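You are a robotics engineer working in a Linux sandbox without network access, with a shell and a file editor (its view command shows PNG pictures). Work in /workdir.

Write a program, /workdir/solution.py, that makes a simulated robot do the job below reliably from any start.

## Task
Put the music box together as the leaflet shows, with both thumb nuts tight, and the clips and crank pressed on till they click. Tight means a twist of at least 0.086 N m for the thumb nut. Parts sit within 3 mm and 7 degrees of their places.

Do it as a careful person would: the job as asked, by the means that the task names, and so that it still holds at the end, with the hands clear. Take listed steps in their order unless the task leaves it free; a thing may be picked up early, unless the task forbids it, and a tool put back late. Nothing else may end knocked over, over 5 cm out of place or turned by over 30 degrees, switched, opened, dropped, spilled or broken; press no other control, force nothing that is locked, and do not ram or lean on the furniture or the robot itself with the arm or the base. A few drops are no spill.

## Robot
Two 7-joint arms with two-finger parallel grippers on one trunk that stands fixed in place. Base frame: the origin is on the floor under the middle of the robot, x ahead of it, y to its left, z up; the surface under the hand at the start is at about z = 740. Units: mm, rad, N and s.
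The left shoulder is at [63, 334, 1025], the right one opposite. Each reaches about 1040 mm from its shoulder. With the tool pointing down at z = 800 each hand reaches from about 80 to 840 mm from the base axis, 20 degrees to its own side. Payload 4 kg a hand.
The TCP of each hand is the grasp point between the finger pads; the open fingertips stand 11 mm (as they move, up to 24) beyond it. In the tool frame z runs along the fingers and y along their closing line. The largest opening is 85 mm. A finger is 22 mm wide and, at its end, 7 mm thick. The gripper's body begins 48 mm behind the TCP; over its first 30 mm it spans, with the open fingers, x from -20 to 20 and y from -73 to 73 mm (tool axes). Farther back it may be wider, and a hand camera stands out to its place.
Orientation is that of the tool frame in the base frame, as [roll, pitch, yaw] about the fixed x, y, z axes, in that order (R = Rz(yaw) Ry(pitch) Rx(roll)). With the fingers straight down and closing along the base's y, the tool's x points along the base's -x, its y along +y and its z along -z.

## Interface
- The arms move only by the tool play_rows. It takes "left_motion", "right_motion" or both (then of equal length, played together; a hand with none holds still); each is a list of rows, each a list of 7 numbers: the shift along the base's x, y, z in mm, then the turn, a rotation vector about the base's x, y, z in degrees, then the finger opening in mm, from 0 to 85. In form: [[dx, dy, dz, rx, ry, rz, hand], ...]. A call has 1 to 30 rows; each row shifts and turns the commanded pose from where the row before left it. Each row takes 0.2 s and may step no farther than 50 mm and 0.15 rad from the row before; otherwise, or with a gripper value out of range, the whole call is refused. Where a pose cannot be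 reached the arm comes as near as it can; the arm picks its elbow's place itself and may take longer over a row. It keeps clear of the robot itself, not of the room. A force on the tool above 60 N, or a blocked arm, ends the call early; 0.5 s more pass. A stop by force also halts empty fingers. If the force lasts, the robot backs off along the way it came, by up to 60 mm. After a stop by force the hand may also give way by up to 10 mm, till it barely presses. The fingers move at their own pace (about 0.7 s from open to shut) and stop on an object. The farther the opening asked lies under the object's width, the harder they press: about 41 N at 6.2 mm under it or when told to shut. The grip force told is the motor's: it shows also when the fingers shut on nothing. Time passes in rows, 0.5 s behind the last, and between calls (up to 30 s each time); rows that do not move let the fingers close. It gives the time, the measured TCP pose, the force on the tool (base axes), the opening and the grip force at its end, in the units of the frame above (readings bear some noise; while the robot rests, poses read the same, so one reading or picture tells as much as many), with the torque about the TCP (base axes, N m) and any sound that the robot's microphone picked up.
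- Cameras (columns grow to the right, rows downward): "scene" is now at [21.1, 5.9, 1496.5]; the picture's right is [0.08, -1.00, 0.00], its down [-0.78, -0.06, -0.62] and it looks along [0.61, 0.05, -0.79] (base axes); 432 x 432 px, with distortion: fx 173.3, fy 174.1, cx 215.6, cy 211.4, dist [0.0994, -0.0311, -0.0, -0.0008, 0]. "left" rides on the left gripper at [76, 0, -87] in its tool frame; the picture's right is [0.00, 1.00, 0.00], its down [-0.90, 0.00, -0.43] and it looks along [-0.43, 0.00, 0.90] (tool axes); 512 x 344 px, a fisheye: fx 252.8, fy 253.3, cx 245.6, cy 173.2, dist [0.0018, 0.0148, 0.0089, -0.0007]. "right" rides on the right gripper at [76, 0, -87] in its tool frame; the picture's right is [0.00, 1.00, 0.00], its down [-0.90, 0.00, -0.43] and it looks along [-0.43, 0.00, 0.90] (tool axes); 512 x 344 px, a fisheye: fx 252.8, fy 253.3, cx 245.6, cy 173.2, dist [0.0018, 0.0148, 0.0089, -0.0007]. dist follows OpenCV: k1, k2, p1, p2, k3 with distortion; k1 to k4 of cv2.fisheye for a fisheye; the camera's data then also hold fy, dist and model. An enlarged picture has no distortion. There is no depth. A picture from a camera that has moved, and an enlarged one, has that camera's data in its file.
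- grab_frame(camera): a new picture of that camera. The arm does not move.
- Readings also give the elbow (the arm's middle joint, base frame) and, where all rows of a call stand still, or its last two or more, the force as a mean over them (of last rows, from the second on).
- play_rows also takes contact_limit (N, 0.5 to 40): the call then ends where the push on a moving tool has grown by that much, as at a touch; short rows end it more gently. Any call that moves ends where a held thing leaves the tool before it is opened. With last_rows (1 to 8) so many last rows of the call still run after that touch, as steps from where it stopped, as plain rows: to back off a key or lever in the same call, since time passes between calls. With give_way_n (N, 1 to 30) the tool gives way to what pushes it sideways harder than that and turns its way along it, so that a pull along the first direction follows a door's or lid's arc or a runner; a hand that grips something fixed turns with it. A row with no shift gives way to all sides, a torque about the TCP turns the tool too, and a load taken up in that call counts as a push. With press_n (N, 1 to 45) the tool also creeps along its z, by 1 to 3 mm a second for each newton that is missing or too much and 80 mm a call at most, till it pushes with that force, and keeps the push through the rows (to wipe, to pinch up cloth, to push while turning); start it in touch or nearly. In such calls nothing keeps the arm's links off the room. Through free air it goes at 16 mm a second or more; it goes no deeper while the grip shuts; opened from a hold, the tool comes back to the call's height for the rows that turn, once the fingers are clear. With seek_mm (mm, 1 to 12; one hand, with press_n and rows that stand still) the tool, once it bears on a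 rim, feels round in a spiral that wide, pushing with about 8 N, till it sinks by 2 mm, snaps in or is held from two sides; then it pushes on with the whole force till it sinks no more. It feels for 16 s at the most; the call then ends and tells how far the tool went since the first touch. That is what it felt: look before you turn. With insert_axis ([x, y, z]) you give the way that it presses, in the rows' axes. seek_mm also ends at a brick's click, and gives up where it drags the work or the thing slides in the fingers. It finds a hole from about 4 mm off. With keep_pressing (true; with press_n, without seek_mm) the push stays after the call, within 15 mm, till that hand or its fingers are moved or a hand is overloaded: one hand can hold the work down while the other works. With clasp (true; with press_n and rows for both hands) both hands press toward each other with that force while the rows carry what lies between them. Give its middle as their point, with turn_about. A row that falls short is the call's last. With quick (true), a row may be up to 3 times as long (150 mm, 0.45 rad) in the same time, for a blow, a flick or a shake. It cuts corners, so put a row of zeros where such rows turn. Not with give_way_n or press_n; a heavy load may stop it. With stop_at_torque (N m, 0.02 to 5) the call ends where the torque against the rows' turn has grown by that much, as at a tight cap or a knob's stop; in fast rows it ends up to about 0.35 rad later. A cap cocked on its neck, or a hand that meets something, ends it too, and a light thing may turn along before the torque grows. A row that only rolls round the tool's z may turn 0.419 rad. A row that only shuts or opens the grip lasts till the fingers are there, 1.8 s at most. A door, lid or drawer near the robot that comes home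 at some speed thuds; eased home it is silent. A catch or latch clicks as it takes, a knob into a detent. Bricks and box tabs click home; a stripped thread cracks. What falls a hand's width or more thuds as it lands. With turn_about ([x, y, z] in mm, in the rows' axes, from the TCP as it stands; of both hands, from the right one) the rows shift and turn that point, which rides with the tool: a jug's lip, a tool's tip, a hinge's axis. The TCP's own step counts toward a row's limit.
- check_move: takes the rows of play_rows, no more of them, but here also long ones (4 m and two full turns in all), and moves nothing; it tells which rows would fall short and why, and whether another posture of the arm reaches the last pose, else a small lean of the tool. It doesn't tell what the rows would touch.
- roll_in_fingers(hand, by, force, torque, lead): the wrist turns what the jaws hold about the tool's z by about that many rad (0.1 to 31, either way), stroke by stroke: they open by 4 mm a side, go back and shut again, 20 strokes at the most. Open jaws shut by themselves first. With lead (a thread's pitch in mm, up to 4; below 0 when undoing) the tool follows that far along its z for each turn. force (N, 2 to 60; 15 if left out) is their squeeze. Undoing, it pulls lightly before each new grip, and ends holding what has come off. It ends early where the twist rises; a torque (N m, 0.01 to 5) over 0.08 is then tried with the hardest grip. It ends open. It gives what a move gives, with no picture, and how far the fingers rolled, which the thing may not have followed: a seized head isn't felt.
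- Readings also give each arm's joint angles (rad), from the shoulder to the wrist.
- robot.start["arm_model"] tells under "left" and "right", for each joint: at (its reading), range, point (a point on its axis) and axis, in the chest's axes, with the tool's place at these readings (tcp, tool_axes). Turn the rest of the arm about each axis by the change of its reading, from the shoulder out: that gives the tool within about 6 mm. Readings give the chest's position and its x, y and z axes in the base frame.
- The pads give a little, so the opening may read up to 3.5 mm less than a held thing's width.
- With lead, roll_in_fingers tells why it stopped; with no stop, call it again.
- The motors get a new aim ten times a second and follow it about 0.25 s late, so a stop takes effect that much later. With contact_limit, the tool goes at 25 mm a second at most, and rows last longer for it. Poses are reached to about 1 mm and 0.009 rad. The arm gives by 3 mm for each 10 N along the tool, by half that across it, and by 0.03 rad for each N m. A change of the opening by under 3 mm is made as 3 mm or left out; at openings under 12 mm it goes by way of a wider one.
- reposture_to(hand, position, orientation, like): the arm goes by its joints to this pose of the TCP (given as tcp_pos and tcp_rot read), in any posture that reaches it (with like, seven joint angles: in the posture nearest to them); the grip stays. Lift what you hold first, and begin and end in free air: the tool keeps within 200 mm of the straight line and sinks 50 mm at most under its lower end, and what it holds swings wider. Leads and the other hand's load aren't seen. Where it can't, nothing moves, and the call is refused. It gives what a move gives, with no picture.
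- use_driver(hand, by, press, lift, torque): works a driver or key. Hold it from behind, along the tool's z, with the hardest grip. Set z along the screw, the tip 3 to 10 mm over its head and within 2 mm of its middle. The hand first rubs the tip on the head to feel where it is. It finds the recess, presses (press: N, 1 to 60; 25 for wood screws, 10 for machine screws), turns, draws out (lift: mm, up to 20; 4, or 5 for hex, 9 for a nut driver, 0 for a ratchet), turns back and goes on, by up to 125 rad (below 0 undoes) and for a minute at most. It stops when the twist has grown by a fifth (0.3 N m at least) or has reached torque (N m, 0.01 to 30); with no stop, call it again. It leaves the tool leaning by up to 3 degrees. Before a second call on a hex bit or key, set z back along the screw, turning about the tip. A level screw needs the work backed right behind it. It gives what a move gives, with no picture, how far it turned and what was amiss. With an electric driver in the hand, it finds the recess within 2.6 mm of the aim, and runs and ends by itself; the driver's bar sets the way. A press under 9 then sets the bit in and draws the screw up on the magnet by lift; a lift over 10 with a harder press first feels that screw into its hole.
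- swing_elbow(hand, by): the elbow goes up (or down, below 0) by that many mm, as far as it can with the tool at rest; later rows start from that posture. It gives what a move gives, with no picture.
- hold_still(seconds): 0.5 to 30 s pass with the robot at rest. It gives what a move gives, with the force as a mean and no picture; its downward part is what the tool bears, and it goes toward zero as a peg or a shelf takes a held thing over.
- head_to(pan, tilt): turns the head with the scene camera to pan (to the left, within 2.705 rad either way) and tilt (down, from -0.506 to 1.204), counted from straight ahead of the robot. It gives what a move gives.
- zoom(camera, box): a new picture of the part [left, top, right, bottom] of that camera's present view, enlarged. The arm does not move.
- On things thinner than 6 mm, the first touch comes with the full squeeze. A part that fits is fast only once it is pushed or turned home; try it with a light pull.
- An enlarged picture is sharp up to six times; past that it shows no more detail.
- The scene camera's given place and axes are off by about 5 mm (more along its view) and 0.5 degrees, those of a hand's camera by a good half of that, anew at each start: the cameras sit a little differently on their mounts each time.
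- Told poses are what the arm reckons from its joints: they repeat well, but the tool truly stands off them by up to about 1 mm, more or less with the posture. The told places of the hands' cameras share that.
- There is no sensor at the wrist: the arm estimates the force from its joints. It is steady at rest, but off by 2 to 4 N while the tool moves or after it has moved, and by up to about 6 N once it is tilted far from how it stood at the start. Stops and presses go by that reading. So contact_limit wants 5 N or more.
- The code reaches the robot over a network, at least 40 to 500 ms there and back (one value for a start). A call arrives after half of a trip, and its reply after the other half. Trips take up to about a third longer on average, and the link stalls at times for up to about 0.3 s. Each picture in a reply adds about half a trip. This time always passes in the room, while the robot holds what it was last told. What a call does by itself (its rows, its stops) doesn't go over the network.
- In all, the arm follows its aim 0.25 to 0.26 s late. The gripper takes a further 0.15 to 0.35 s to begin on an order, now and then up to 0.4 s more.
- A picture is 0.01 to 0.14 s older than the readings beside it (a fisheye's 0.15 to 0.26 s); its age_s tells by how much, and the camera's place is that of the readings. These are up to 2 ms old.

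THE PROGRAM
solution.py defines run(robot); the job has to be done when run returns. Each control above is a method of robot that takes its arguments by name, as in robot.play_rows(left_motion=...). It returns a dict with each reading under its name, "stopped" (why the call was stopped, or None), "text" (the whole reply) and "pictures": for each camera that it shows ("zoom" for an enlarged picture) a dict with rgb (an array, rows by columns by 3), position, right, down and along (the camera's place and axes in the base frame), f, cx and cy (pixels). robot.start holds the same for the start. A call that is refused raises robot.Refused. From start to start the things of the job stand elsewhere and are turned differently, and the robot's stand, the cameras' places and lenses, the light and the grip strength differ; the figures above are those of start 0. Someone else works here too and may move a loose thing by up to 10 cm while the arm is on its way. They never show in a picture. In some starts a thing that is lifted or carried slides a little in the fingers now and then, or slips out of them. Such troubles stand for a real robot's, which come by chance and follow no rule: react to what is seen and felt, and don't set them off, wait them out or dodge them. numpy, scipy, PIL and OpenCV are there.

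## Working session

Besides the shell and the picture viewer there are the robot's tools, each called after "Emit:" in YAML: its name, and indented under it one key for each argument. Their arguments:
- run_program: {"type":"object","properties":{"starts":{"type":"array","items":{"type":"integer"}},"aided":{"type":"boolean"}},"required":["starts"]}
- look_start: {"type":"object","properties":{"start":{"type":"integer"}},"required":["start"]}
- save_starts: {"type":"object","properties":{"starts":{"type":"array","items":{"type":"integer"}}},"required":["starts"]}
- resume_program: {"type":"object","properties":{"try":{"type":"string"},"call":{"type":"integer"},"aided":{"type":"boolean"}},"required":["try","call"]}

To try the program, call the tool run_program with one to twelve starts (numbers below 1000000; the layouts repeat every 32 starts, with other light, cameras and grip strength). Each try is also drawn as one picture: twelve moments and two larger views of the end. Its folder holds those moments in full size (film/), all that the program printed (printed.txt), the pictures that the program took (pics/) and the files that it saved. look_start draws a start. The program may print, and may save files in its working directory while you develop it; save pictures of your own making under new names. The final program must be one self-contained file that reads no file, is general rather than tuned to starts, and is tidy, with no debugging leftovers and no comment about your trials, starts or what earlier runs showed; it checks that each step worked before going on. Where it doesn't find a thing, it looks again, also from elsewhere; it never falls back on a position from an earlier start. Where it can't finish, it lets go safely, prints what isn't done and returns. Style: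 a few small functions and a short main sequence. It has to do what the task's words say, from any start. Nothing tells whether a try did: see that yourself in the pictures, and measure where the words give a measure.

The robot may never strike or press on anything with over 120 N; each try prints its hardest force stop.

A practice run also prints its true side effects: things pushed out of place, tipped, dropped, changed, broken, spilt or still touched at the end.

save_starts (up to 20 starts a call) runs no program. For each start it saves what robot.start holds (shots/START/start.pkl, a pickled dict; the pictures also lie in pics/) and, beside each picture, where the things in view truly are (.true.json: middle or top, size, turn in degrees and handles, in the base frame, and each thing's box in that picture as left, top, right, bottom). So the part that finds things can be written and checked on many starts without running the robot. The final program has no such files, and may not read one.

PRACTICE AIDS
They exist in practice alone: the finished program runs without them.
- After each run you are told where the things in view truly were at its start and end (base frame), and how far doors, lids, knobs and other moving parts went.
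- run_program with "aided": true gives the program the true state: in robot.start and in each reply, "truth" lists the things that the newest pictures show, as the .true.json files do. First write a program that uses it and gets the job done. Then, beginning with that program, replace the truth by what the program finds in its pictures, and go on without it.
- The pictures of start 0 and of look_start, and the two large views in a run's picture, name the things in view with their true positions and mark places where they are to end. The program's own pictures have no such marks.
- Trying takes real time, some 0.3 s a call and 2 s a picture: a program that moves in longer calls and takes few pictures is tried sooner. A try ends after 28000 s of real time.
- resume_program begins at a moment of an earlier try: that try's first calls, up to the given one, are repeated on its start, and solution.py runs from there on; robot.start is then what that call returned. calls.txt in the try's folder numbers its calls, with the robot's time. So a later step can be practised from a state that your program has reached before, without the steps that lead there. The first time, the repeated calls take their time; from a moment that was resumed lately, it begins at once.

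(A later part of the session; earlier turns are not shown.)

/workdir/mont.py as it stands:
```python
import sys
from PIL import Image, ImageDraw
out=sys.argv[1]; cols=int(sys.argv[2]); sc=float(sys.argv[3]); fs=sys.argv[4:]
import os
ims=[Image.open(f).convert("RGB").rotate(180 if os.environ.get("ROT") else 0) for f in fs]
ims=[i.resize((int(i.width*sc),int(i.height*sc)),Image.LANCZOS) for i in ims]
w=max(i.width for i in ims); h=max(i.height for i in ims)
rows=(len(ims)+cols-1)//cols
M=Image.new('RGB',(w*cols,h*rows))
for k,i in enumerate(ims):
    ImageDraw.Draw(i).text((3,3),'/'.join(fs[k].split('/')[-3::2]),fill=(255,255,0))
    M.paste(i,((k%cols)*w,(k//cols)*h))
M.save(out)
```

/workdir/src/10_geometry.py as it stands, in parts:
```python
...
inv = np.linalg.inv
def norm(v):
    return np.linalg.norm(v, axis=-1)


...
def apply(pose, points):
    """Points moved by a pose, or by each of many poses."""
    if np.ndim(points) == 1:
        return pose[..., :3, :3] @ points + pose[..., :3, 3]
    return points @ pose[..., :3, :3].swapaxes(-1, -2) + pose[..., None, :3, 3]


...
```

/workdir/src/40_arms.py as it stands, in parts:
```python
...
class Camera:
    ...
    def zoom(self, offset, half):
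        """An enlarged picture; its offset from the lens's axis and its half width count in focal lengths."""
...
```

```bash
cd /workdir && cat src/50_planning.py src/60_bench.py
```

```text
# ---------------------------------------------------------------- planning

PLAY = 3.5      # room between each open finger and the part
DETOUR = 1.5    # the cost of setting a part down on its way


class Terrain:
    """How high things stand over each square millimetre of the table."""
    CORNER, SIZE = np.array([-350, -650]), np.array([800, 1300])

    def __init__(self, things):
        top = np.full(self.SIZE, -8, np.float32)
        points = np.vstack([apply(pose, shape.cloud) for shape, pose in things])
        np.maximum.at(top, self.cells(points), points[:, 2])
        self.tops = {0: cv2.morphologyEx(top, cv2.MORPH_CLOSE, np.ones((9, 9)))}

    def cells(self, points):
        return tuple(np.moveaxis(np.clip(points[..., :2] - self.CORNER + 0.5, 0, self.SIZE - 1).astype(int), -1, 0))

    def room(self, poses, points, margin):
        """For each pose, the least height of some points over what stands within a margin of them."""
        if margin not in self.tops:
            self.tops[margin] = cv2.dilate(self.tops[0], cv2.getStructuringElement(cv2.MORPH_ELLIPSE, (2 * margin + 1,) * 2))
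        points = apply(poses, points)
        return (points[..., 2] - self.tops[margin][self.cells(points)]).min(-1)

    def crowding(self, tools, width, play):
        """How near the hand, open by some play round a width, comes to things on its way down to poses; endless if it hits."""
        cost = np.zeros(len(tools))
        for points, margin, least in zip(hand_points(width, play), (1, 4, 12), (0.8, 2, 8)):
            left = cost < np.inf
            cost[left] += 0.5 * beyond(self.room(tools[left], points, margin), 3 * least, least)
            cost[left] += 0.3 * (self.room(tools[left], points, 2 * margin + 2) < 0)
        return cost

    def effort(self, arm, tools, width, play=PLAY):
        """How hard it is for an arm to come down to tool poses; endless where it can't."""
        cost = beyond(between(-tools[..., :3, 2], Z), 0, 68) + beyond(np.abs(tools[..., 2, 1]), 0, 0.6)
        for height in (0, 50):
            cost[cost < np.inf] += arm.strain(raised(tools[cost < np.inf], height)) / 2
        cost[cost < np.inf] += self.crowding(tools[cost < np.inf], width, play)
        return cost


@cache
def grasps_of(kind):
    """The ways to hold a kind of part: the tool's poses in its frame, the widths, and how poorly each one holds."""
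    found, cloud = [], Shape(kind.shape.solids, 1.2).cloud
    pitch, aside, deep = np.array(list(itertools.product(range(0, 360, 15), (-6, -3, 0, 3, 6), (-1, 1, 3, 5, 7.5, 11, 15)))).T
    for middle, line, width in ((np.array(m), line, w) for m, lines, w in kind.pinches for line in lines):
        pinch, tip = frame(middle) @ tipping(Y, line), tip_of(width)
        tools = turn(Y, pitch) @ frame(np.outer(aside, X) + np.outer(deep - tip, Z))
        points = apply(inv(pinch), cloud)
        *faces, proud = (apply(inv(tools), points[chosen][::chosen.sum() // 300 + 1]) for chosen in (
            *(np.abs(points[:, 1] - side * width / 2) < 0.5 for side in (1, -1)), np.abs(points[:, 1]) > width / 2 + 0.8))
        free = ~((np.abs(proud[..., 0]) < 12.5) & (proud[..., 2] < tip + 1.5)).any(1)
        held = np.array([((np.abs(face[free, :, 0]) < 10) & (np.abs(face[free, :, 2] - tip + 19) < 18)).sum(1) for face in faces])
        share = (held / held.max(1, keepdims=True, initial=1)).min(0)
        cost = 2 * beyond(share, 1, 0.18) + 0.03 * np.abs(aside[free])
        found += [(pinch @ tool, width, c) for tool, c in zip(tools[free], cost) if c < np.inf]
    return tuple(map(np.array, zip(*found)))


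def efforts(arms, terrain, kind, pose, chosen=True):
    """The effort of holding a part at a pose: for each of its twins, each arm and each of the chosen grasps."""
    grasps, widths, _ = grasps_of(kind)
    cost = np.full((len(kind.twins), len(arms), len(grasps)), np.inf)
    for (i, arm), width in itertools.product(enumerate(arms), set(widths)):
        these = chosen & (widths == width)
        cost[:, i, these] = terrain.effort(arm, (pose @ kind.twins)[:, None] @ grasps[these], width)
    return cost


def rests_for(kind, terrain, ups):
    """Poses in which a part can be set down, on the freest places along the mat."""
    room = np.minimum(cv2.distanceTransform(np.uint8(np.abs(terrain.tops[0]) < 1), cv2.DIST_L2, 5), kind.shape.radius + 50)
    cells = np.argwhere(room > 0.8 * kind.shape.radius + 8)
    places, room = cells + terrain.CORNER, room[tuple(cells.T)]
    places = {tuple(places[np.argmax(room - norm(places - (-120, y)) / 3)]) for y in range(-300, 301, 100)}
    poses = []
    for up in ups:
        upright = kind.axis is not None and abs(dot(kind.axis, up)) > 0.99
        poses += [frame((*place, 0)) @ spin @ resting(kind.shape, up) for place in places for spin in spins(1 if upright else 8)]
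    return np.array(poses)


@dataclass
class Move:
    """A way to take a part somewhere."""
    cost: float
    arm: Arm
    grasp: np.ndarray   # the tool's pose in the part's frame
    width: float
    end: np.ndarray     # the part's pose at the end
    last: bool          # whether that is its goal


def plan(arms, terrain, kind, start, goal, onward):
    """The best next move of a part, given the cost of bringing it to its goal with each arm and grasp.

    Where no grasp serves both ends well, the part first goes to a rest, to be taken anew by either hand.
    """
    grasps, widths, poorness = grasps_of(kind)
    start = raised(start, np.clip(-terrain.room(start, kind.shape.cloud, 0), 0, 2))
    ends, onward, taking = [goal], onward[None], efforts(arms, terrain, kind, start) + poorness
    if taking.min() + onward.min() + DETOUR < (taking + onward).min():
        useful = (np.minimum(taking.min(0), onward[0]).min(0) < np.inf) | (RANDOM.random(len(grasps)) < 0.15)
        ends += list(rests_for(kind, terrain, kind.rests))
        at_rests = np.array([efforts(arms, terrain, kind, rest, useful).min(0) for rest in ends[1:]])
        for _ in range(3):
            from_rests = (at_rests + poorness + onward.min(0)).min((1, 2), keepdims=True)
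            onward = np.concatenate([onward[:1], at_rests + DETOUR + from_rests])
    cost = taking + onward.min(0)
    twin, side, index = np.unravel_index(np.argmin(cost), cost.shape)
    arm, grasp, end = arms[side], kind.twins[twin] @ grasps[index], np.argmin(onward[:, side, index])
    poses = ends[end] @ kind.twins
    return Move(cost.min(), arm, grasp, widths[index], poses[np.argmin(terrain.effort(arm, poses @ grasp, widths[index]))], end == 0)


def backed(tool, distance):
    """The tool drawn back from a part: as nearly upward as the pads can slide."""
    return frame(distance * unit(Z - tool[2, 1] * tool[:3, 1])) @ tool


def touches(point, direction):
    """Tool poses in which the shut fingers' tips push on a point in a direction."""
    leans = turn(Y, np.arange(-75, 76, 15))
    contacts = np.outer(np.sign(leans[:, 2, 0].round(3)), 6.35 * X) + (tip_of(0) - 4.5) * Z + 4.5 * leans[:, 2, :3]
    return (frame(point) @ tipping(Z, direction) @ spins(12)[:, None] @ leans @ frame(-contacts)).reshape(-1, 4, 4)


def straight(arm, start, end):
    """Poses on the straight line between two, turning the way round that the wrist allows."""
    lean = tipping(start[:3, 2], end[:3, 2])
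    roll = np.degrees(angle_about(end[:3, 2], (lean @ start)[:3, 0], end[:3, 0]))
    twist, ways = np.r_[rotvec(lean), (end - start)[:3, 3]], []
    for angle in (roll, roll - np.copysign(360, roll)):
        shares = np.linspace(0, 1, int(max(norm(twist[3:]) / 34, np.hypot(angle, apart(lean, frame())) / 8)) + 2)
        ways.append(nudged(start, shares[:, None] * twist, start[:3, 3]) @ turn(Z, shares * angle))
    return min(ways, key=lambda way: np.abs(np.unwrap(arm.posture(way)[0][:, 6])).max())


def route(arm, terrain, end, load=()):
    """A way for the hand, and the points of its load, up, across and down to a pose."""
    start, points = arm.pose, np.vstack([*hand_points(round(arm.read('finger_gap'), -1), 3), *load])
    halfway = straight(arm, start, end)
    halfway = halfway[len(halfway) // 2]
    upright = frame(halfway[:3, 3], (tipping(halfway[:3, 2], -Z) @ halfway)[:3, :3])
    options = []
    for stops in ([], [upright], *([frame(back * X) @ pose for pose in poses]
                                   for back in (80, -80, -160) for poses in ([upright], [start, end], [start, upright, end]))):
        poses = [start, *stops, end]
        way = np.concatenate([straight(arm, a, b) for a, b in zip(poses, poses[1:])])
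        lift = np.maximum(20 - terrain.room(way, points, 20), 0)
        steps = np.maximum(np.abs(np.subtract.outer(*[np.arange(len(way))] * 2)) - 2, 0)
        way = raised(way, (lift - 12 * steps).max(1))
        strain = np.minimum(arm.strain(way), 30)
        options.append((strain.max() + strain.mean() + lift.max() / 100 + len(way) / 15, [*way, end]))
    return min(options, key=lambda option: option[0])[1]


def viewpoint(arm, terrain, screens, point, distance, shunned=()):
    """A tool pose from which, and from a little to either side of which, the hand's camera sees a point."""
    bearing, slant = np.array(list(itertools.product(range(0, 360, 45), (12, 24, 36)))).T
    cameras = frame(point) @ turn(Z, bearing) @ turn(Y, slant) @ frame(distance * Z)
    tools, eyes = cameras[:, None] @ spins(18) @ turn(X, 172) @ inv(arm.mount), cameras[:, :3, 3]
    around = point + 12 * np.array([X, Y, -X, -Y]) + 6 * Z
    poorness = 3 * np.array([screened(screens, around, eye).mean() for eye in eyes]) + np.abs(slant - 24) / 30
    poorness += sum(2 * (norm(eyes - eye) < 120) for eye in shunned)
    cost = sum(terrain.effort(arm, tools @ frame(side * Y + 25 * Z), OPEN, 0) for side in (-STEREO, STEREO))
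    cost += apart(tools, arm.pose) / 200 + poorness[:, None]
    if cost.min() == np.inf:
        raise Trouble('no camera can be brought over the place')
    return tools[np.unravel_index(np.argmin(cost), cost.shape)]


# ---------------------------------------------------------------- what is known of the table

STEREO = 42
TABLE = np.array([(-290, -600, -2), (260, 600, -2)])
CASE_TOP = np.array([(-75, -110, 46), (90, 110, 46)])
KIT = {CYLINDER: 1, COMB: 1, BLOCK: 1, DRAWER: 1, COVER: 1, FLYWHEEL: 1, CRANK: 1, NUT: 2, CLIP: 2}


@dataclass(eq=False)
class Part:
    kind: Kind
    pose: np.ndarray
    measured: bool = False
    fitted: bool = False

    @property
    def middle(self):
        return apply(self.pose, self.kind.shape.middle)


class Bench:
    def __init__(self, robot):
        self.link = Link(robot)
        self.head, self.arms = Camera(self.link, 'scene'), [Arm(self.link, name) for name in ('left', 'right')]
        self.fixtures, self.parts, self.mistakes, self.last_seen = [(BOARD, frame())], [], [], {}
        self.case, self.busy, self.hold = frame(), list(self.arms), None

    def things(self, but=None):
        return [(CASE, self.case), *self.fixtures, *((part.kind.shape, part.pose) for part in self.parts if part is not but)]

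    def screens(self, margin, but=None):
        return [(shape.opaque, pose, margin) for shape, pose in self.things(but)]

    def nearest_arm(self, point):
        return min(self.arms, key=lambda arm: norm(apply(arm.base, arm.shoulder) - point) - 60 * (arm in self.busy))

    def clear(self, but=None):
        """Sends the arms, or all but one, aside."""
        for arm in self.busy:
            if arm is not but:
                if arm.pose[2, 3] < 150:
                    arm.glide(*route(arm, Terrain(self.things()), arm.home))
                arm.go_home()
        self.busy = [but] if but else []

    def travel(self, arm, tool):
        """Takes a hand, with what it holds, over everything to a pose."""
        self.clear(arm)
        arm.raise_elbow()
        part, load = (self.hold.part, [self.hold.load()]) if self.hold else (None, [])
        arm.glide(*route(arm, Terrain(self.things(part)), tool, load))

    def head_pictures(self):
        self.clear()
        sights = apply(inv(self.head.base @ self.head_pose), np.array([(-35, y, 10) for y in (420, 140, -140, -420)]))
        return [self.head.zoom(sight[:2] / sight[2], 0) for sight in sights]

    def hand_pictures(self, point, radius, but=None, arm=None, shunned=(), sides=(-STEREO, STEREO)):
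        """Pictures of a ball of space, from a little apart."""
        arm, views = arm or self.nearest_arm(point), []
        distance = np.clip(1.5 * radius + 130, 235, 380)
        tool = viewpoint(arm, Terrain(self.things()), self.screens(2, but), point, distance, shunned)
        for side in sides:
            self.travel(arm, tool @ frame(side * Y))
            arm.set_gap(OPEN)
            views.append(arm.picture(point, radius))
        return views

    def find_board(self):
        """Finds the board with the case, and the leaflet behind it, with the head."""
        self.clear()
        for pan, tilt in ((0, 0.85), (0.4, 0.8), (-0.4, 0.8)):
            self.link.call('head_to', pan=pan, tilt=tilt)
            view = self.head.zoom(np.zeros(2), 0.72)
            self.head_pose = inv(self.head.base) @ view.pose
            case, score = best(spot(CASE, 'walnut', [Z], view, np.array([(300, -700, 0), (1100, 700, 0)])))
            if score > 0.5:
                both = Shape(CASE.solids + BOARD.solids, 5)
                kit, score = best(match(both, levelled(case) @ spin, [view], (0.3, 0.3, 2, 8, 8, 8), 'mat', 2) for spin in spins(2))
            if score > 0.55:
                self.head.base, view.pose = inv(kit) @ self.head.base, inv(kit) @ view.pose
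                for arm in self.arms:
                    arm.base = inv(levelled(kit)) @ arm.base
                leaflet, score = best(spot(LEAFLET, 'steel', [turn(Y, -30)[:3, 2]], view, np.array([(120, -700, -2), (1200, 700, 0)])))
                self.fixtures += [(LEAFLET, leaflet)] if score > 0.4 else []
                return
        raise Trouble('the case is nowhere to be seen')

    def align(self, arm):
        """Finds how an arm's camera sits, and where the kit is for that arm."""
        self.travel(arm, viewpoint(arm, Terrain(self.things()), [], np.array([-40, 230 * arm.outward, 0]), 300))
        arm.calibrate()
        kit, score = match(CASE, frame(), self.hand_pictures(45 * Z, 135, arm=arm), (0.01, 0.01, 1, 7, 7, 2), 'walnut')
        if score < 0.55:
            raise Trouble(f'the {arm.name} camera does not find the case')
        arm.base = inv(raised(levelled(kit), kit[2, 3])) @ arm.base

    def sight_case(self, views):
        """Where the case is for the arm that took some pictures. It may slide on the mat, so note is taken of it."""
        views = behind(views, self.screens(2)[2:])
        for doubt in ((0.3, 0.3, 0.4, 1.5, 1.5, 1.5), (0.3, 0.3, 4, 15, 15, 1.5)):
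            case, score = match(CASE, self.case, views, doubt, fine=0.5)
            if score > 0.5:
                for part in (part for part in self.parts if part.fitted):
                    part.pose = levelled(case) @ inv(self.case) @ part.pose
                self.case = levelled(case)
                return case
        return self.case

    def missing(self, kind):
        return KIT[kind] - sum(part.kind is kind for part in self.parts)

    def sort_out(self, views, least, areas=(TABLE,)):
        """Takes note of the missing parts that pictures seem to show, the large ones first."""
        for kind in filter(self.missing, KIT):
            finds = [find for view, area in itertools.product(behind(views, self.screens(3)), areas)
                     for find in spot(kind.shape, kind.colour, kind.rests + kind.ups, view, area)]
            for pose, score in sorted(finds, key=lambda find: -find[1]):
                part = Part(kind, pose)
                known = any(norm(other.middle - part.middle) < 18 for other in self.parts + self.mistakes if other.kind is kind)
                if score > least and self.missing(kind) and not known:
                    self.parts.append(part)

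    def inspect(self, part):
        """Measures a part's pose from close by, or strikes it off if it isn't there."""
        kind = part.kind
        views = behind(self.hand_pictures(part.middle, kind.shape.radius + 14, part), self.screens(-2, part))
        pose, score = recognise(kind, part.pose, views)
        if score < 0.55:
            self.parts.remove(part)
            self.mistakes.append(part)
        else:
            part.pose, part.measured = slot_right(pose, views) if kind is COVER else kind.like(pose, frame()), True

    def lose(self, part):
        self.parts.remove(part)
        self.last_seen[part.kind], self.mistakes = part.middle * (1, 1, 0), []

    def searches(self, kind):
        """Yields pictures, ever more thorough ones, with the least score that counts in them and where to look."""
        if kind in self.last_seen:
            yield self.hand_pictures(self.last_seen[kind], 160), 0.55, (TABLE, CASE_TOP)
        yield self.head_pictures(), 0.45, (TABLE,)
        for y, x in itertools.product((0, 220, 440, -220, -440), (-150, 90)):
            yield self.hand_pictures(np.array([x, y, 0]), 180, sides=[0]), 0.5, (TABLE, CASE_TOP)

    def locate(self, kind):
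        """Looks till all parts of a kind are found and measured, or there's nowhere left to look."""
        searches, pictures = self.searches(kind), None
        while True:
            unsure = [part for part in self.parts if part.kind is kind and not part.measured]
            for part in unsure:
                self.inspect(part)
            if not self.missing(kind):
                return
            pictures = pictures if pictures and unsure else next(searches, None)
            if not pictures:
                return
            self.sort_out(*pictures)
```

```bash
cd /workdir && cat src/70_skills.py; cat dbg.py x2.py ed.py lg.sh build.py m_plan.py
```

```text
# ---------------------------------------------------------------- taking and carrying

HOVER = 45


@dataclass(eq=False)
class Hold:
    """A part in a hand."""
    arm: Arm
    part: Part
    grasp: np.ndarray   # the tool's pose in the part's frame
    width: float

    def load(self):
        cloud = self.part.kind.shape.cloud
        return apply(inv(self.grasp), cloud[::len(cloud) // 400 + 1])

    def holds(self):
        """Whether the part is still between the fingers; notes where that puts it."""
        self.part.pose = self.arm.pose @ inv(self.grasp)
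        return self.arm.read('finger_gap') > 2.5

    def look(self):
        """Measures how the part sits in the fingers."""
        kind = self.part.kind
        if not self.holds():
            raise Trouble(f'the {kind.name} is not in the fingers')
        expected, views = self.part.pose, [self.arm.picture(self.part.middle, kind.shape.radius + 4)]
        pose, score = fit(kind.shape, expected, views, (1.5, 1.5, 1, 0.7, 0.5, 0.4, 0.4), (3, 3, 3, 1, 1, 1))
        slid, slid_score = match(kind.shape, expected, views, (8, 8, 8, 3, 3, 3), fine=0.4)
        if slid_score > score + 0.03:
            pose, score = slid, slid_score
        if score < 0.45:
            raise Trouble(f'the {kind.name} sits badly in the fingers')
        self.grasp = inv(kind.like(pose, expected)) @ views[0].tool


def take(bench, part, move):
    """Comes down on a part, looks once more, shuts the fingers on it and lifts it."""
    kind, arm, width, terrain = part.kind, move.arm, move.width, Terrain(bench.things(part))
    bench.travel(arm, backed(part.pose @ move.grasp, HOVER))
    arm.set_gap(OPEN)
    views = behind([arm.picture(part.middle, kind.shape.radius + 8)], bench.screens(-2, part))
    pose, score = match(kind.shape, part.pose, views, (2, 2, 2, 2, 2, 0.8), fine=0.5)
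    if score < 0.5:
        bench.lose(part)
        raise Trouble(f'the {kind.name} is no longer where it was')
    part.pose, part.measured = kind.like(pose, part.pose), False
    tool = part.pose @ move.grasp
    arm.set_gap(width + 2 * min((7, 5, PLAY), key=lambda play: terrain.crowding(raised(tool, [1]), width, play)[0] - play / 100))
    arm.glide(backed(tool, 30))
    if arm.feel(tool) > 3:
        raise Trouble(f'the fingers do not get down round the {kind.name}')
    arm.set_gap(0)
    if abs(arm.read('finger_gap') - width) > 4:
        arm.set_gap(width + 2 * PLAY)
        raise Trouble(f'the fingers missed the {kind.name}')
    bench.hold = Hold(arm, part, inv(part.pose) @ arm.pose, width)
    arm.feel(backed(tool, 25), 15)
    bench.hold.look()


def let_go(bench):
    """Opens the fingers and lifts them clear."""
    hold, bench.hold = bench.hold, None
    hold.holds()
    hold.arm.set_gap(max(hold.width + 2 * PLAY, hold.arm.read('finger_gap')))
    hold.arm.feel(backed(hold.arm.pose, 30), 15)


def set_down(bench, rest):
    hold = bench.hold
    bench.travel(hold.arm, raised(rest, 15) @ hold.grasp)
    hold.arm.feel(raised(rest, -2) @ hold.grasp)
    let_go(bench)


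def recover(bench):
    """Gets the hands empty and off the work after a step has gone wrong."""
    hold = bench.hold
    for arm in bench.busy:
        arm.feel(raised(arm.pose, 25), 15)
    if hold and hold.holds():
        terrain, kind = Terrain(bench.things(hold.part)), hold.part.kind
        rests = rests_for(kind, terrain, [*kind.rests, hold.part.pose[2, :3]])[:, None] @ kind.twins
        cost = terrain.effort(hold.arm, raised(rests, 3) @ hold.grasp, hold.width)
        set_down(bench, rests[np.unravel_index(np.argmin(cost), cost.shape)])
    elif hold:
        bench.hold = None
        bench.lose(hold.part)


# ---------------------------------------------------------------- fitting

@dataclass(eq=False)
class Seat:
    """Where on the case a part belongs."""
    kind: Kind
    pose: np.ndarray
    inward: np.ndarray      # the way that the part goes in
    depth: float            # how far out it first meets its seat
    short: float = 0.0      # how far out the hand that brings it leaves off
    fasten: object = None   # what does the rest
    button: tuple = None    # the point of the part that is pushed on

    def out(self, distance):
        return frame(np.multiply.outer(distance, -self.inward))

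    def unfit(self, grasps):
        """The cost of grasps for this seat: a nut has to lie on the tool's axis."""
        if self.kind is not NUT:
            return 0
        return beyond(norm(grasps[..., :2, 3]), 0, 2.2) + beyond(norm(grasps[..., :2, 2]), 0, 0.09)

    def costs(self, bench, terrain):
        """How hard it is to bring the part in, for each arm and grasp."""
        cost = np.mean([efforts(bench.arms, terrain, self.kind, bench.case @ self.out(distance) @ self.pose)
                        for distance in (self.short, self.depth + 12)], 0).min(0) + self.unfit(grasps_of(self.kind)[0])
        cost[[arm.outward * self.inward[1] > 0 for arm in bench.arms]] = np.inf
        return cost


@contextmanager
def steadied(bench, worker):
    """Meanwhile the other hand holds the case down, by the clip on its own side."""
    arm, = (arm for arm in bench.arms if arm is not worker)
    terrain = Terrain([*bench.things(), (HAND, worker.pose)])
    tools = touches(apply(bench.case, np.array([*POSTS[arm.outward < 0], 85.5])), -Z)
    tools = tools[arm.outward * tools[:, 1, 2] < -0.45]
    tool = tools[np.argmin(terrain.effort(arm, raised(tools, 8), 0, 0))]
    arm.set_gap(0)
    bench.fixtures.append((HAND, tool))
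    try:
        arm.glide(*route(arm, terrain, raised(tool, 8)))
        arm.feel(raised(tool, -3))
        arm.press(-Z, 40, keep_pressing=True)
        yield
    finally:
        bench.fixtures.pop()
        arm.play(raised(arm.pose, 30), pace=8)
        arm.glide(frame((0, 150 * arm.outward, 80)) @ arm.pose)
        arm.go_home()


def insert(bench, seat, end):
    """Lines the held part up with its seat by sight, and feels it in as far as a pose on the case."""
    hold, arm, way = bench.hold, bench.hold.arm, seat.depth - seat.short
    for _ in range(2):
        hold.look()
        case = bench.sight_case([arm.picture(apply(bench.case, end[:3, 3]), 110)])
        arm.glide(case @ seat.out(way + 3) @ end @ hold.grasp, pace=8)
    if seat.unfit(hold.grasp) == np.inf:
        raise Trouble(f'the {seat.kind.name} has slid in the fingers')
    tool, inward = case @ end @ hold.grasp, case[:3, :3] @ seat.inward

    def left():
        return dot((tool - arm.pose)[:3, 3], inward)

    arm.play(frame(inward) @ tool, pace=2, pause=2, contact_limit=7)
    for _ in range(4):
        if left() > 2.2 and hold.holds():
            arm.press(inward, 10, seek_mm=2.5)
    if left() > 2.2:
        arm.feel(frame((left() - way - 6) * inward) @ arm.pose, 15)
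        raise Trouble(f'the {seat.kind.name} does not go in')


def push(bench, seat, forces):
    """Lets a part go and pushes on it with the shut fingers, harder and harder unless it has clicked."""
    arm, inward = bench.hold.arm, bench.case[:3, :3] @ seat.inward
    let_go(bench)
    tools = touches(apply(bench.case @ seat.pose, np.array(seat.button)), inward)
    before = frame(-(seat.short + 10) * inward)
    terrain = Terrain(bench.things())
    tool = tools[np.argmin(sum(terrain.effort(arm, frame(distance * inward) @ before @ tools, 0, 0) for distance in (0, 5)))]
    arm.set_gap(0)
    bench.travel(arm, before @ tool)
    if arm.feel(frame(5 * inward) @ tool) > 2.5:
        for force in forces:
            if not bench.link.clicked:
                arm.press(inward, force)
    arm.play(frame(-20 * inward) @ arm.pose, pace=5)


def press_on(bench, seat):
    push(bench, seat, (20, 33, 45))
    if not bench.link.clicked:
        raise Trouble(f'the {seat.kind.name} does not click')


def slide_home(bench, seat):
    push(bench, seat, [12])


def screw_down(bench, seat):
    """Turns a nut down its stud till it is tight."""
    arm, stopped = bench.hold.arm, None
    for _ in range(4):
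        stopped = stopped or bench.link.call('roll_in_fingers', hand=arm.name, by=20, lead=1.0, torque=0.15)['stopped']
    let_go(bench)
    if 'torque' not in str(stopped):
        raise Trouble('the thumb nut does not come tight')


def confirm(bench, seat, part):
    """Looks whether a part sits in its seat."""
    kind, part.pose = part.kind, bench.case @ seat.pose
    cloud = apply(seat.pose, kind.shape.cloud)
    views = bench.hand_pictures(apply(bench.case, cloud[~CASE.contains(cloud)].mean(0)), max(kind.shape.radius + 14, 55), part)
    case = bench.sight_case(views)
    pose, score = match(kind.shape, case @ seat.pose, behind(views, bench.screens(-1, part)), (3, 3, 3, 2, 2, 2), fine=0.5)
    if score < 0.5:
        bench.lose(part)
        raise Trouble(f'the {kind.name} is not to be seen in its place')
    off = twist_between(seat.pose, kind.like(inv(case) @ pose, seat.pose), apply(seat.pose, kind.shape.middle))
    if norm(off[3:]) > 2.5 or np.degrees(norm(off[:3])) > 6:
        raise Trouble(f'the {kind.name} does not sit right')
    part.measured = part.fitted = True


def choose(bench, seat):
    """The loose part that is easiest to bring to a seat, and its next move."""
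    options = []
    for part in (part for part in bench.parts if part.kind is seat.kind and not part.fitted):
        terrain, goal = Terrain(bench.things(part)), bench.case @ seat.out(seat.short) @ seat.pose
        options.append((part, plan(bench.arms, terrain, seat.kind, part.pose, goal, seat.costs(bench, terrain))))
    if not options:
        raise Trouble(f'the {seat.kind.name} is nowhere to be seen')
    part, move = min(options, key=lambda option: option[1].cost)
    if move.cost == np.inf:
        raise Trouble(f'no hand can get at the {seat.kind.name} as it lies')
    return part, move


def advance(bench, seat):
    """Takes a part to its seat and fastens it, or else to a rest on the way; tells whether it is fitted."""
    bench.locate(seat.kind)
    part, move = choose(bench, seat)
    arm, end, sideways = move.arm, inv(bench.case) @ move.end, not seat.inward[2]
    take(bench, part, move)
    if not move.last:
        set_down(bench, move.end)
        return False
    if sideways:
        bench.travel(arm, raised(move.end, 110 - end[2, 3]) @ bench.hold.grasp)
        bench.sight_case([arm.picture(move.end[:3, 3], 150)])
    bench.travel(arm, bench.case @ seat.out(seat.depth - seat.short + 12) @ end @ bench.hold.grasp)
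    with steadied(bench, arm) if sideways else nullcontext():
        bench.link.clicked = False
        insert(bench, seat, end)
        seat.fasten(bench, seat) if seat.fasten else let_go(bench)
    confirm(bench, seat, part)
    return True


SEATS = [
    Seat(CYLINDER, frame((18, -6, 70)), -Z, 10),
    *(Seat(CLIP, frame((*post, 68.5)), -Z, 7.5, 2.5, press_on, (0, 0, 17)) for post in POSTS),
    Seat(FLYWHEEL, frame((*BUSH, 46)), -Z, 16),
    Seat(BLOCK, frame((-34, -8, 56)), -Z, 36),
    Seat(COMB, frame((-34, -8, 66)), -Z, 16, 3),
    *(Seat(NUT, frame((*stud, 79.5)), -Z, 10, 6, screw_down) for stud in STUDS),
    Seat(DRAWER, frame((-68, 0, 8.8)), X, 66, 31, slide_home, (-18.2, 0, 12)),
    Seat(CRANK, frame((18, -113, 70), np.column_stack([-X, -Z, -Y])), Y, 12, 2, press_on, (0, 0, 17.2)),
    Seat(COVER, frame(39 * Z), -Z, 50)]


# ---- development hooks (not part of the final program)
import pickle, time as _time, traceback
from PIL import Image
np.set_printoptions(precision=2,suppress=True,linewidth=200)
_LOG=open('log.txt','w'); _N=[0]; _CALLS=[0]; _T0=_time.process_time()
def log(*a): print(*a,file=_LOG,flush=True)
def brief(p): return f'{p[:3,3]} r{np.degrees(rotvec(p))}'
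def _draw(view,items,size=512):
    im=(255*(view.rgb/255)**.75).astype(np.uint8); k=size/im.shape[0]; im=cv2.resize(im,None,fx=k,fy=k)
    for shape,pose in items:
        p,t,w=shape.outline(apply(inv(pose),view.eye)); p=apply(pose,p); s=view.shows(p)
        for (u,v),ww in zip((view.project(p[s])+.5)*k-.5,w[s]): cv2.circle(im,(int(u*16),int(v*16)),9,(0,255,0) if ww>.9 else (255,0,255),-1,cv2.LINE_AA,4)
    return im
def shot(view,items,name):
    _N[0]+=1; im=_draw(view,items); cv2.putText(im,f'{_N[0]} {name}',(4,18),0,.6,(255,255,0),2); Image.fromarray(im).save(f'd{_N[0]:03d}.jpg',quality=88); return _N[0]
_NAMES={id(k.shape):k.name.split()[-1] for k in KIT}; _NAMES.update({id(CASE):'case',id(BOARD):'board'})
_depth=[0]
def _wrap(f):
    def g(shape,pose,views,*a,**k):
        _depth[0]+=1
        try: r=f(shape,pose,views,*a,**k)
        finally: _depth[0]-=1
        if _depth[0]==0:
            sh=getattr(shape,'shape',shape); nm=_NAMES.get(id(sh),'other')
            n=shot(views[-1],[(sh,r[0])],f'{nm} {r[1]:.2f}')
            kind=[k for k in KIT if k.shape is sh]; q=kind[0].like(r[0],pose) if kind else r[0]
            tw=twist_between(pose,q,apply(pose,sh.middle))
            log(f'  d{n} {f.__name__} {nm} {r[1]:.2f} at {apply(q,sh.middle)} moved {tw[3:]} {np.degrees(tw[:3])}')
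            pickle.dump(dict(name=nm,prior=pose,pose=r[0],score=r[1],args=a,views=[dict(pose=v.pose,f=v.f,centre=v.centre,rgb=v.rgb.astype(np.uint8),tool=getattr(v,'tool',None),
              screens=[(s.boxes,s.rods,p,m) for s,p,m in v.screens]) for v in views]),open(f'd{n:03d}.pkl','wb')) if KEEP else 0
        return r
    return g
KEEP=True
match=_wrap(match); recognise=_wrap(recognise)
_call=Link.call
def _logged(self,name,**a):
    _CALLS[0]+=1
    try: r=_call(self,name,**a)
    except Trouble as t: log('  REFUSED',t); raise
    if name not in('zoom','head_to'):
        side=a.get('hand') or ('left' if 'left_motion' in a else 'right'); arm=[x for x in _ARMS if x.name==side][0]
        rows=np.array(a.get(side+'_motion',[[0]*7])); opts={k:v for k,v in a.items() if k not in('left_motion','right_motion','position','orientation','like','hand')}
        extra={k:(v[:75] if isinstance(v,str) else v) for k,v in r.items() if not k.startswith(('left','right','chest','head','stopped in')) and k not in('text','pictures','t','truth') and v}
        dj=(np.array(arm.read('joint angles'))-arm.posture(arm.pose)[0]+np.pi)%(2*np.pi)-np.pi
        log(f'{_CALLS[0]} {side[0]} {name[:4]} n{len(rows)} d{rows[:,:3].sum(0)} -> {arm.pose[:3,3]} F{np.array(arm.read("force")).round(1)} g{arm.read("finger_gap"):.1f}/{arm.read("grip_force"):.0f} dj{np.abs(dj).max():.2f}',opts or '',extra or '')
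    return r
Link.call=_logged
_ARMS=[]; _ainit=Arm.__init__
def _ai(self,*a): _ainit(self,*a); _ARMS.append(self)
Arm.__init__=_ai
_choose=choose
def choose(bench,seat):
    t=_time.process_time(); part,m=_choose(bench,seat)
    log(f'PLAN {seat.kind.name} cost {m.cost:.2f} {m.arm.name} w{m.width} last={m.last} from {part.middle.round()} tilts {between(-(part.pose@m.grasp)[:3,2],Z):.0f} {between(-(m.end@m.grasp)[:3,2],Z):.0f} end {m.end[:3,3].round()} cpu {_time.process_time()-t:.0f}'); return part,m
def run(robot):
    bench=Bench(robot)
    try:
        if abs(robot.start['left_tcp_pos'][0]-470.1)+abs(robot.start['right_tcp_pos'][0]-373.5)>.5:
            SEATS[9].pose=SEATS[9].pose@turn(Z,90); log('ARM DOWN')
        bench.find_board(); bench.sort_out(bench.head_pictures(),.53)
        for arm in bench.arms[::-1]: bench.align(arm)
        for seat in SEATS[:3]+SEATS[9:10]:
            log('=====',seat.kind.name)
            for i in range(4):
                try:
                    if advance(bench,seat): break
                except Trouble as t:
                    log('TROUBLE',t); print(t); recover(bench)
                    if seat.kind in(CRANK,): break
        bench.clear()
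    except Exception: log(traceback.format_exc()); print('crash')
    log('cpu',_time.process_time()-_T0)
def sub(path,old,new,count=1):
    path=_p(path); s=open(path).read(); assert old in s,(path,old); open(path,'w').write(s.replace(old,new,count))
def span(path,start,end,new):
    path=_p(path); s=open(path).read(); a=s.index(start); b=s.index(end,a+1) if end else len(s); open(path,'w').write(s[:a]+new+s[b:])
def _p(p):
    import glob
    return glob.glob(f'/workdir/src/{p}*')[0] if isinstance(p,int) else p
#!/bin/bash
# lg.sh run from to
sed -n "$2,$3p" runs/$1*/log.txt | sed -E "s/'stopped': .stopped in row ([0-9]+) \((left|right) hand\):/STOP\1/; s/'insert_axis': [^]]*\]//; s/the force on the tool changed[a-z ]*/touch/; s/'the (left|right) tool went since the first touch'/went/; s/'contact_limit'/cl/; s/ dj[0-9.]+//; s/ +/ /g; s/ play//; s/d\[0. 0. 0.\] //" | cut -c1-${4:-190}
import glob,sys
src=''.join(open(f).read() for f in sorted(glob.glob('/workdir/src/*.py'))).rstrip()+'\n'
for extra in sys.argv[1:]: src+='\n\n'+open(extra).read()
open('/workdir/solution.py','w').write(src); compile(src,'s','exec'); print(src.count('\n'),'lines')
from dd import *
import sys,time
S=pickle.load(open('data/scenes.pkl','rb'))
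class R:
    def __init__(s,n): s.start=pickle.load(open(f'shots/{n}/start.pkl','rb'))
def bench_of(s):
    b=Bench(R(s))
    for a in b.arms: a.base=S[s]['K']
    b.fixtures.append((LEAFLET,S[s]['leaf'])); b.parts=[Part(KINDS[n],p.copy(),True) for n,p in S[s]['parts']]; return b
if __name__=='__main__':
  for s in map(int,sys.argv[1:]) if sys.argv[1:] else STARTS:
    b=bench_of(s); out=[]; t=time.time()
    for seat in SEATS:
        o=seat.kind.name.split()[-1][:3]
        for i in range(4):
            try: part,m=choose(b,seat)
            except Trouble as e:
                part=[p for p in b.parts if p.kind is seat.kind and not p.fitted][0]; o+=f' FAIL{part.middle.round()}up{part.pose[2,:3].round(1)}'; break
            o+=f' {m.arm.name[0]}{m.cost:.1f}({between(-(part.pose@m.grasp)[:3,2],Z):.0f},{between(-(m.end@m.grasp)[:3,2],Z):.0f})'; part.pose=m.end
            if m.last: break
        part.pose=seat.pose; part.fitted=True; out.append(o)
    print(s,f'{time.time()-t:.0f}s','|'.join(out),flush=True)
```

```bash
cd /workdir && ls runs | tail -5 && grep -n '=====' runs/012_start18*/log.txt && N=$(grep -n '===== crank' runs/012_start18*/log.txt | cut -d: -f1) && ./lg.sh 012_start18 $N $((N+70)) 200
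```

```text
009_start0
010_start0
011_start0
012_start0
012_start18
17:===== pin cylinder
45:===== bearing clip
84:===== bearing clip
134:===== crank
===== crank
136 r n9 d[ -70. -156.89 -60.56] -> [ -81.03 -260.72 149.26] F[ 2.6 -1. -1.4] g84.8/0 
138 r n6 d[-47.08 -69.28 -5.63] -> [-130.18 -328.58 143.96] F[ 4.4 -1. -1.7] g84.8/0 
 d37 recognise crank 0.83 at [-106.8 -280.18 14.74] moved [-0.05 3.69 2.55] [ 2.37 1.6 -1.04]
PLAN crank cost 0.74 right w16.0 last=True from [-107. -280. 15.] tilts 30 30 end [ 18. -113. 70.] cpu 1
140 r n11 d[ 44.55 56.15 -69.08] -> [ -83.42 -273.56 74.66] F[ 2.2 -2.4 -1.3] g84.8/0 
 d38 match crank 0.92 at [-107.63 -281.1 14.69] moved [-0.83 -0.93 -0.05] [-0.3 0.79 -0.01]
142 r n3 -> [ -83.32 -273.66 74.86] F[ 2.3 -2.3 -1.2] g30.0/0 
143 r n2 d[ -1.27 -0.96 -15.39] -> [ -84.66 -274.92 58.96] F[ 1.8 -2.3 -1.7] g30.0/0 
144 r n13 d[ 0.03 0.34 -29.49] -> [ -85.05 -274.51 29.46] F[ 2.5 -1. -1.4] g30.0/0 {cl: 7} 
145 r n3 -> [ -85.05 -274.51 29.66] F[ 2.7 -1. -1. ] g16.0/41 
146 r n11 d[ 0.43 -0.06 24.81] -> [ -84.26 -275.03 54.26] F[ 2.2 -1.9 -3.3] g16.0/41 {cl: 15} 
 d39 match crank 0.91 at [-108.98 -282.37 38.99] moved [-2.16 -0.63 -0.3 ] [ 0.22 -0.13 0.11]
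148 r n15 d[ 98.4 144.24 73.28] -> [ 18.41 -134.04 127.56] F[ 2.2 0.5 -0.8] g16.0/41 
 d40 match case 0.83 at [-0.14 2.28 42.6 ] moved [-0.04 0.76 0.1 ] [-0.02 0.23 0.08]
150 r n5 d[ 0.73 -20.98 -40.02] -> [ 17.68 -154.93 87.26] F[ 2.5 -0.3 -4. ] g16.0/40 
151 l n3 -> [-233.77 580.97 291.13] F[-0.2 -0.4 -0.7] g0.0/33 
152 l n21 d[ 266.75 -516.42 -172.54] -> [ 16.55 56.65 118.13] F[-0.5 0.6 -1.8] g0.0/33 
153 l n6 d[ 1.05 0.28 -10.54] -> [ 17.65 56.72 112.13] F[-1.1 0. 4.1] g0.0/31 {cl: 7} 
154 l n7 -> [ 17.66 57.02 111.53] F[-13.7 7.7 40.2] g0.0/31 {'press_n': 40, , 'keep_pressing': True} 
 d41 match crank 0.94 at [ 17.02 -153.78 58.5 ] moved [0.12 0.2 0.29] [ 0.14 -0.15 -0.38]
 d42 match case 0.84 at [ 0.15 2.17 42.9 ] moved [ 0.46 -0.09 0.4 ] [ 0.12 0.48 -0.04]
157 r n3 d[ 2.37 8.74 -0.66] -> [ 21.07 -145.23 87.16] F[ 1.3 -1.1 -4.3] g16.0/40 
 d43 match crank 0.91 at [ 20.85 -144.47 57.68] moved [ 0.13 -0.14 0.11] [-0.01 0.44 0.07]
 d44 match case 0.84 at [ 0.31 2.36 42.85] moved [0.52 0.1 0.35] [ 0.1 0.32 -0.01]
160 r n2 d[-1.66 -0.89 -0.09] -> [ 19.33 -146.78 87.16] F[ 2.1 0.1 -4.1] g16.0/41 
161 r n10 d[-0.43 14.71 -0.06] -> [ 19.52 -143.58 86.56] F[ 2.2 -0.5 -1.8] g16.0/41 {cl: 7} {STOP7 touch'}
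162 r n7 -> [ 19.14 -132.97 84.96] F[ 2.6 -3.8 -3.4] g16.0/41 {'press_n': 10, , 'seek_mm': 2.5} {STOP7 it sank and bears again, or is held from two', went: [-0.9, 10.6, -1.6]}
163 r n3 -> [ 19.34 -132.87 84.66] F[ 2.8 -2.1 -2.7] g22.8/0 
164 r n13 d[-0.52 -0.01 30. ] -> [ 18.95 -132.46 115.26] F[ 2.9 1.3 -4. ] g22.8/0 {cl: 15} 
165 r n3 -> [ 19.15 -132.47 115.06] F[ 3.3 1.4 -3.2] g0.0/32 
166 r n26 d[ 0.29 -23.07 -27.27] -> [ 18.38 -154.85 88.76] F[ 1.6 -0.5 -2.2] g0.0/33 
167 r n8 d[-0.19 16.32 -0.97] -> [ 19.23 -146.47 87.36] F[ 2. -1.7 -1.1] g0.0/31 {cl: 7} {STOP8 touch'}
168 r n5 d[-0.79 7.92 0.43] -> [ 19.55 -146.08 87.86] F[ 2.4 -2.5 -0.2] g0.0/31 {cl: 7} {STOP5 touch'}
169 r n7 -> [ 19.49 -144.58 87.86] F[ -1.5 -20.4 2.1] g0.0/31 {'press_n': 20, } 
170 r n7 -> [ 20.84 -142.92 87.26] F[ -0.4 -31.1 2.7] g0.0/31 {'press_n': 33, } {'heard': 'snap'}
171 r n5 d[ 0.67 -19.99 0. ] -> [ 20.53 -143.21 87.16] F[ 2. -11.7 -0.4] g0.0/31 
172 l n4 d[ 0. 0. 30.] -> [ 18.06 57.01 113.13] F[-0.3 0.8 -1.1] g0.0/32 
173 l n6 d[ -4.43 149.93 80. ] -> [ 18.2 207.27 193.53] F[-0.7 0. -2.8] g0.0/33 
174 l repo n1 d[0 0 0] -> [-234.87 581.11 291.23] F[ 0.5 0.1 -0.5] g0.0/32 
175 r n8 d[ 32.27 11.92 107. ] -> [ 52.52 -124.16 194.76] F[ 2.7 -0.9 -0.4] g0.0/33 
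176 r n2 d[ 0.97 -5.38 -1.2 ] -> [ 52.87 -128.97 194.06] F[ 2.5 0.4 -1.7] g0.0/33 
177 r n3 -> [ 52.87 -128.97 193.96] F[ 2.6 0.3 -1.8] g85.2/0 
179 r n6 d[-81.88 -16.07 -6.17] -> [ -29.97 -142.7 187.36] F[ 1.5 0.4 -2. ] g85.2/0 
 d45 match case 0.77 at [ 1.59 8.59 42.74] moved [1.52 6.15 0.24] [-0.19 0.18 0.52]
 d46 match crank 0.80 at [ 21.32 -123.13 57.31] moved [-0.17 0.59 -1.09] [ 0. -3.12 -0.39]
181 r repo n1 d[0 0 0] -> [-267.51 -537.66 290.46] F[ 2.2 -0.5 -2.8] g85.2/0 
cpu 64.16494026
```

```bash
cd /workdir && tail -3 runs/012_start18/calls.txt | cut -c1-200; cat > solution.py <<'EOF'
import numpy as np
from scipy.spatial.transform import Rotation as R
K=R.from_euler('z',-1.72,degrees=True); T=np.array([-267.51,-537.66,290.46])-K.apply([330,-560,1038])
def run(robot):
    st={'r':robot.start}
    def go(p,rz=0,pace=35,**o):
        d=K.inv().apply(np.array(p)-T)-st['r']['right_tcp_pos']; n=int(max(np.linalg.norm(d)/pace,abs(rz)/8))+1
        st['r']=robot.play_rows(right_motion=[[*(d/n),0,0,rz/n,0]]*n+[[0]*7]*2,**o); print(np.round(K.apply(st['r']['right_tcp_pos'])+T),st['r']['right_force'],st['r']['stopped'])
    def pic(): robot.zoom(camera='right',box=[130,60,370,300])
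    go((48,-139,200),-88); go((48,-139,66),pace=6,contact_limit=8); pic()
    go((20,-139,68),pace=2); go((11,-139,78),pace=1); pic()
    go((48,-139,78),pace=2); robot.hold_still(seconds=5); pic(); go((48,-139,200))
EOF
```

```text
179 383.3 s play_rows
180 383.4 s zoom
181 391.3 s reposture_to
```

Emit:
resume_program:
  try: "012_start18"
  call: 181
  aided: true

```text
start 18: the program ran to its end; ended at 422 s after 10 calls; force stops 0; side effects: none; picture: runs/013_start18/film.png
truly, at the start (base frame, mm): pin cylinder middle [628.0, 289.0, 772.0], turned 2.0 degrees; comb block middle [705.0, -98.0, 757.0], turned 6.0 degrees; steel comb middle [447.0, 192.0, 759.0], turned -88.0 degrees; flywheel middle [398.0, -450.0, 759.0], turned 50.0 degrees; trinket drawer middle [498.0, -385.0, 767.0], turned -102.0 degrees; clear cover middle [675.0, -373.0, 789.0], turned 169.0 degrees; bearing clip middle [585.0, 154.0, 754.0], turned -36.0 degrees; bearing clip middle [387.0, 314.0, 754.0], turned 11.0 degrees; thumb nut middle [658.0, 138.0, 755.0], turned 90.0 degrees; thumb nut middle [494.0, 128.0, 755.0], turned -60.0 degrees; crank middle [484.0, -298.0, 763.0], turned -72.0 degrees; music box case middle [582.0, -14.0, 789.0], turned -88.0 degrees; music box work board middle [537.0, -15.0, 758.0], turned -88.0 degrees
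truly, at the end (base frame, mm): pin cylinder middle [601.0, -38.0, 818.0], turned 2.0 degrees; comb block middle [707.0, -98.0, 757.0], turned 5.0 degrees; steel comb middle [448.0, 192.0, 759.0], turned -88.0 degrees; flywheel middle [398.0, -450.0, 759.0], turned 50.0 degrees; trinket drawer middle [499.0, -385.0, 766.0], turned -102.0 degrees; clear cover middle [676.0, -373.0, 789.0], turned 169.0 degrees; bearing clip middle [603.0, -67.0, 825.0], turned -90.0 degrees; bearing clip middle [599.0, 45.0, 825.0], turned 94.0 degrees; thumb nut middle [659.0, 138.0, 755.0], turned 90.0 degrees; thumb nut middle [495.0, 128.0, 755.0], turned -60.0 degrees; crank middle [605.0, -137.0, 806.0], turned 2.0 degrees; music box case middle [583.0, -6.0, 789.0], turned -88.0 degrees; music box work board middle [538.0, -15.0, 758.0], turned -88.0 degrees; music box leaflet middle [888.0, 74.0, 873.0], turned -85.0 degrees
[  47. -139.  200.] [0.7, -1.8, -2.2] None
[  47. -139.   67.] [1.8, -3.3, -1.9] None
[  22. -139.   69.] [3.8, 0.1, 1.3] None
[  12. -139.   77.] [6.3, -0.9, -0.1] None
[  46. -138.   78.] [2.4, -2.3, 0.5] None
[  48. -139.  200.] [2.5, -1.3, -1.9] None
```

```bash
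cd /workdir; ls runs/013_start18/pics | tail -8; rm -f v/a.png; python3 mont.py v/a.png 3 0.7 $(ls runs/013_start18/pics/*zoom*.png | tail -3)
```

```text
219_zoom.json
219_zoom.png
222_zoom.json
222_zoom.png
226_zoom.json
226_zoom.png
```

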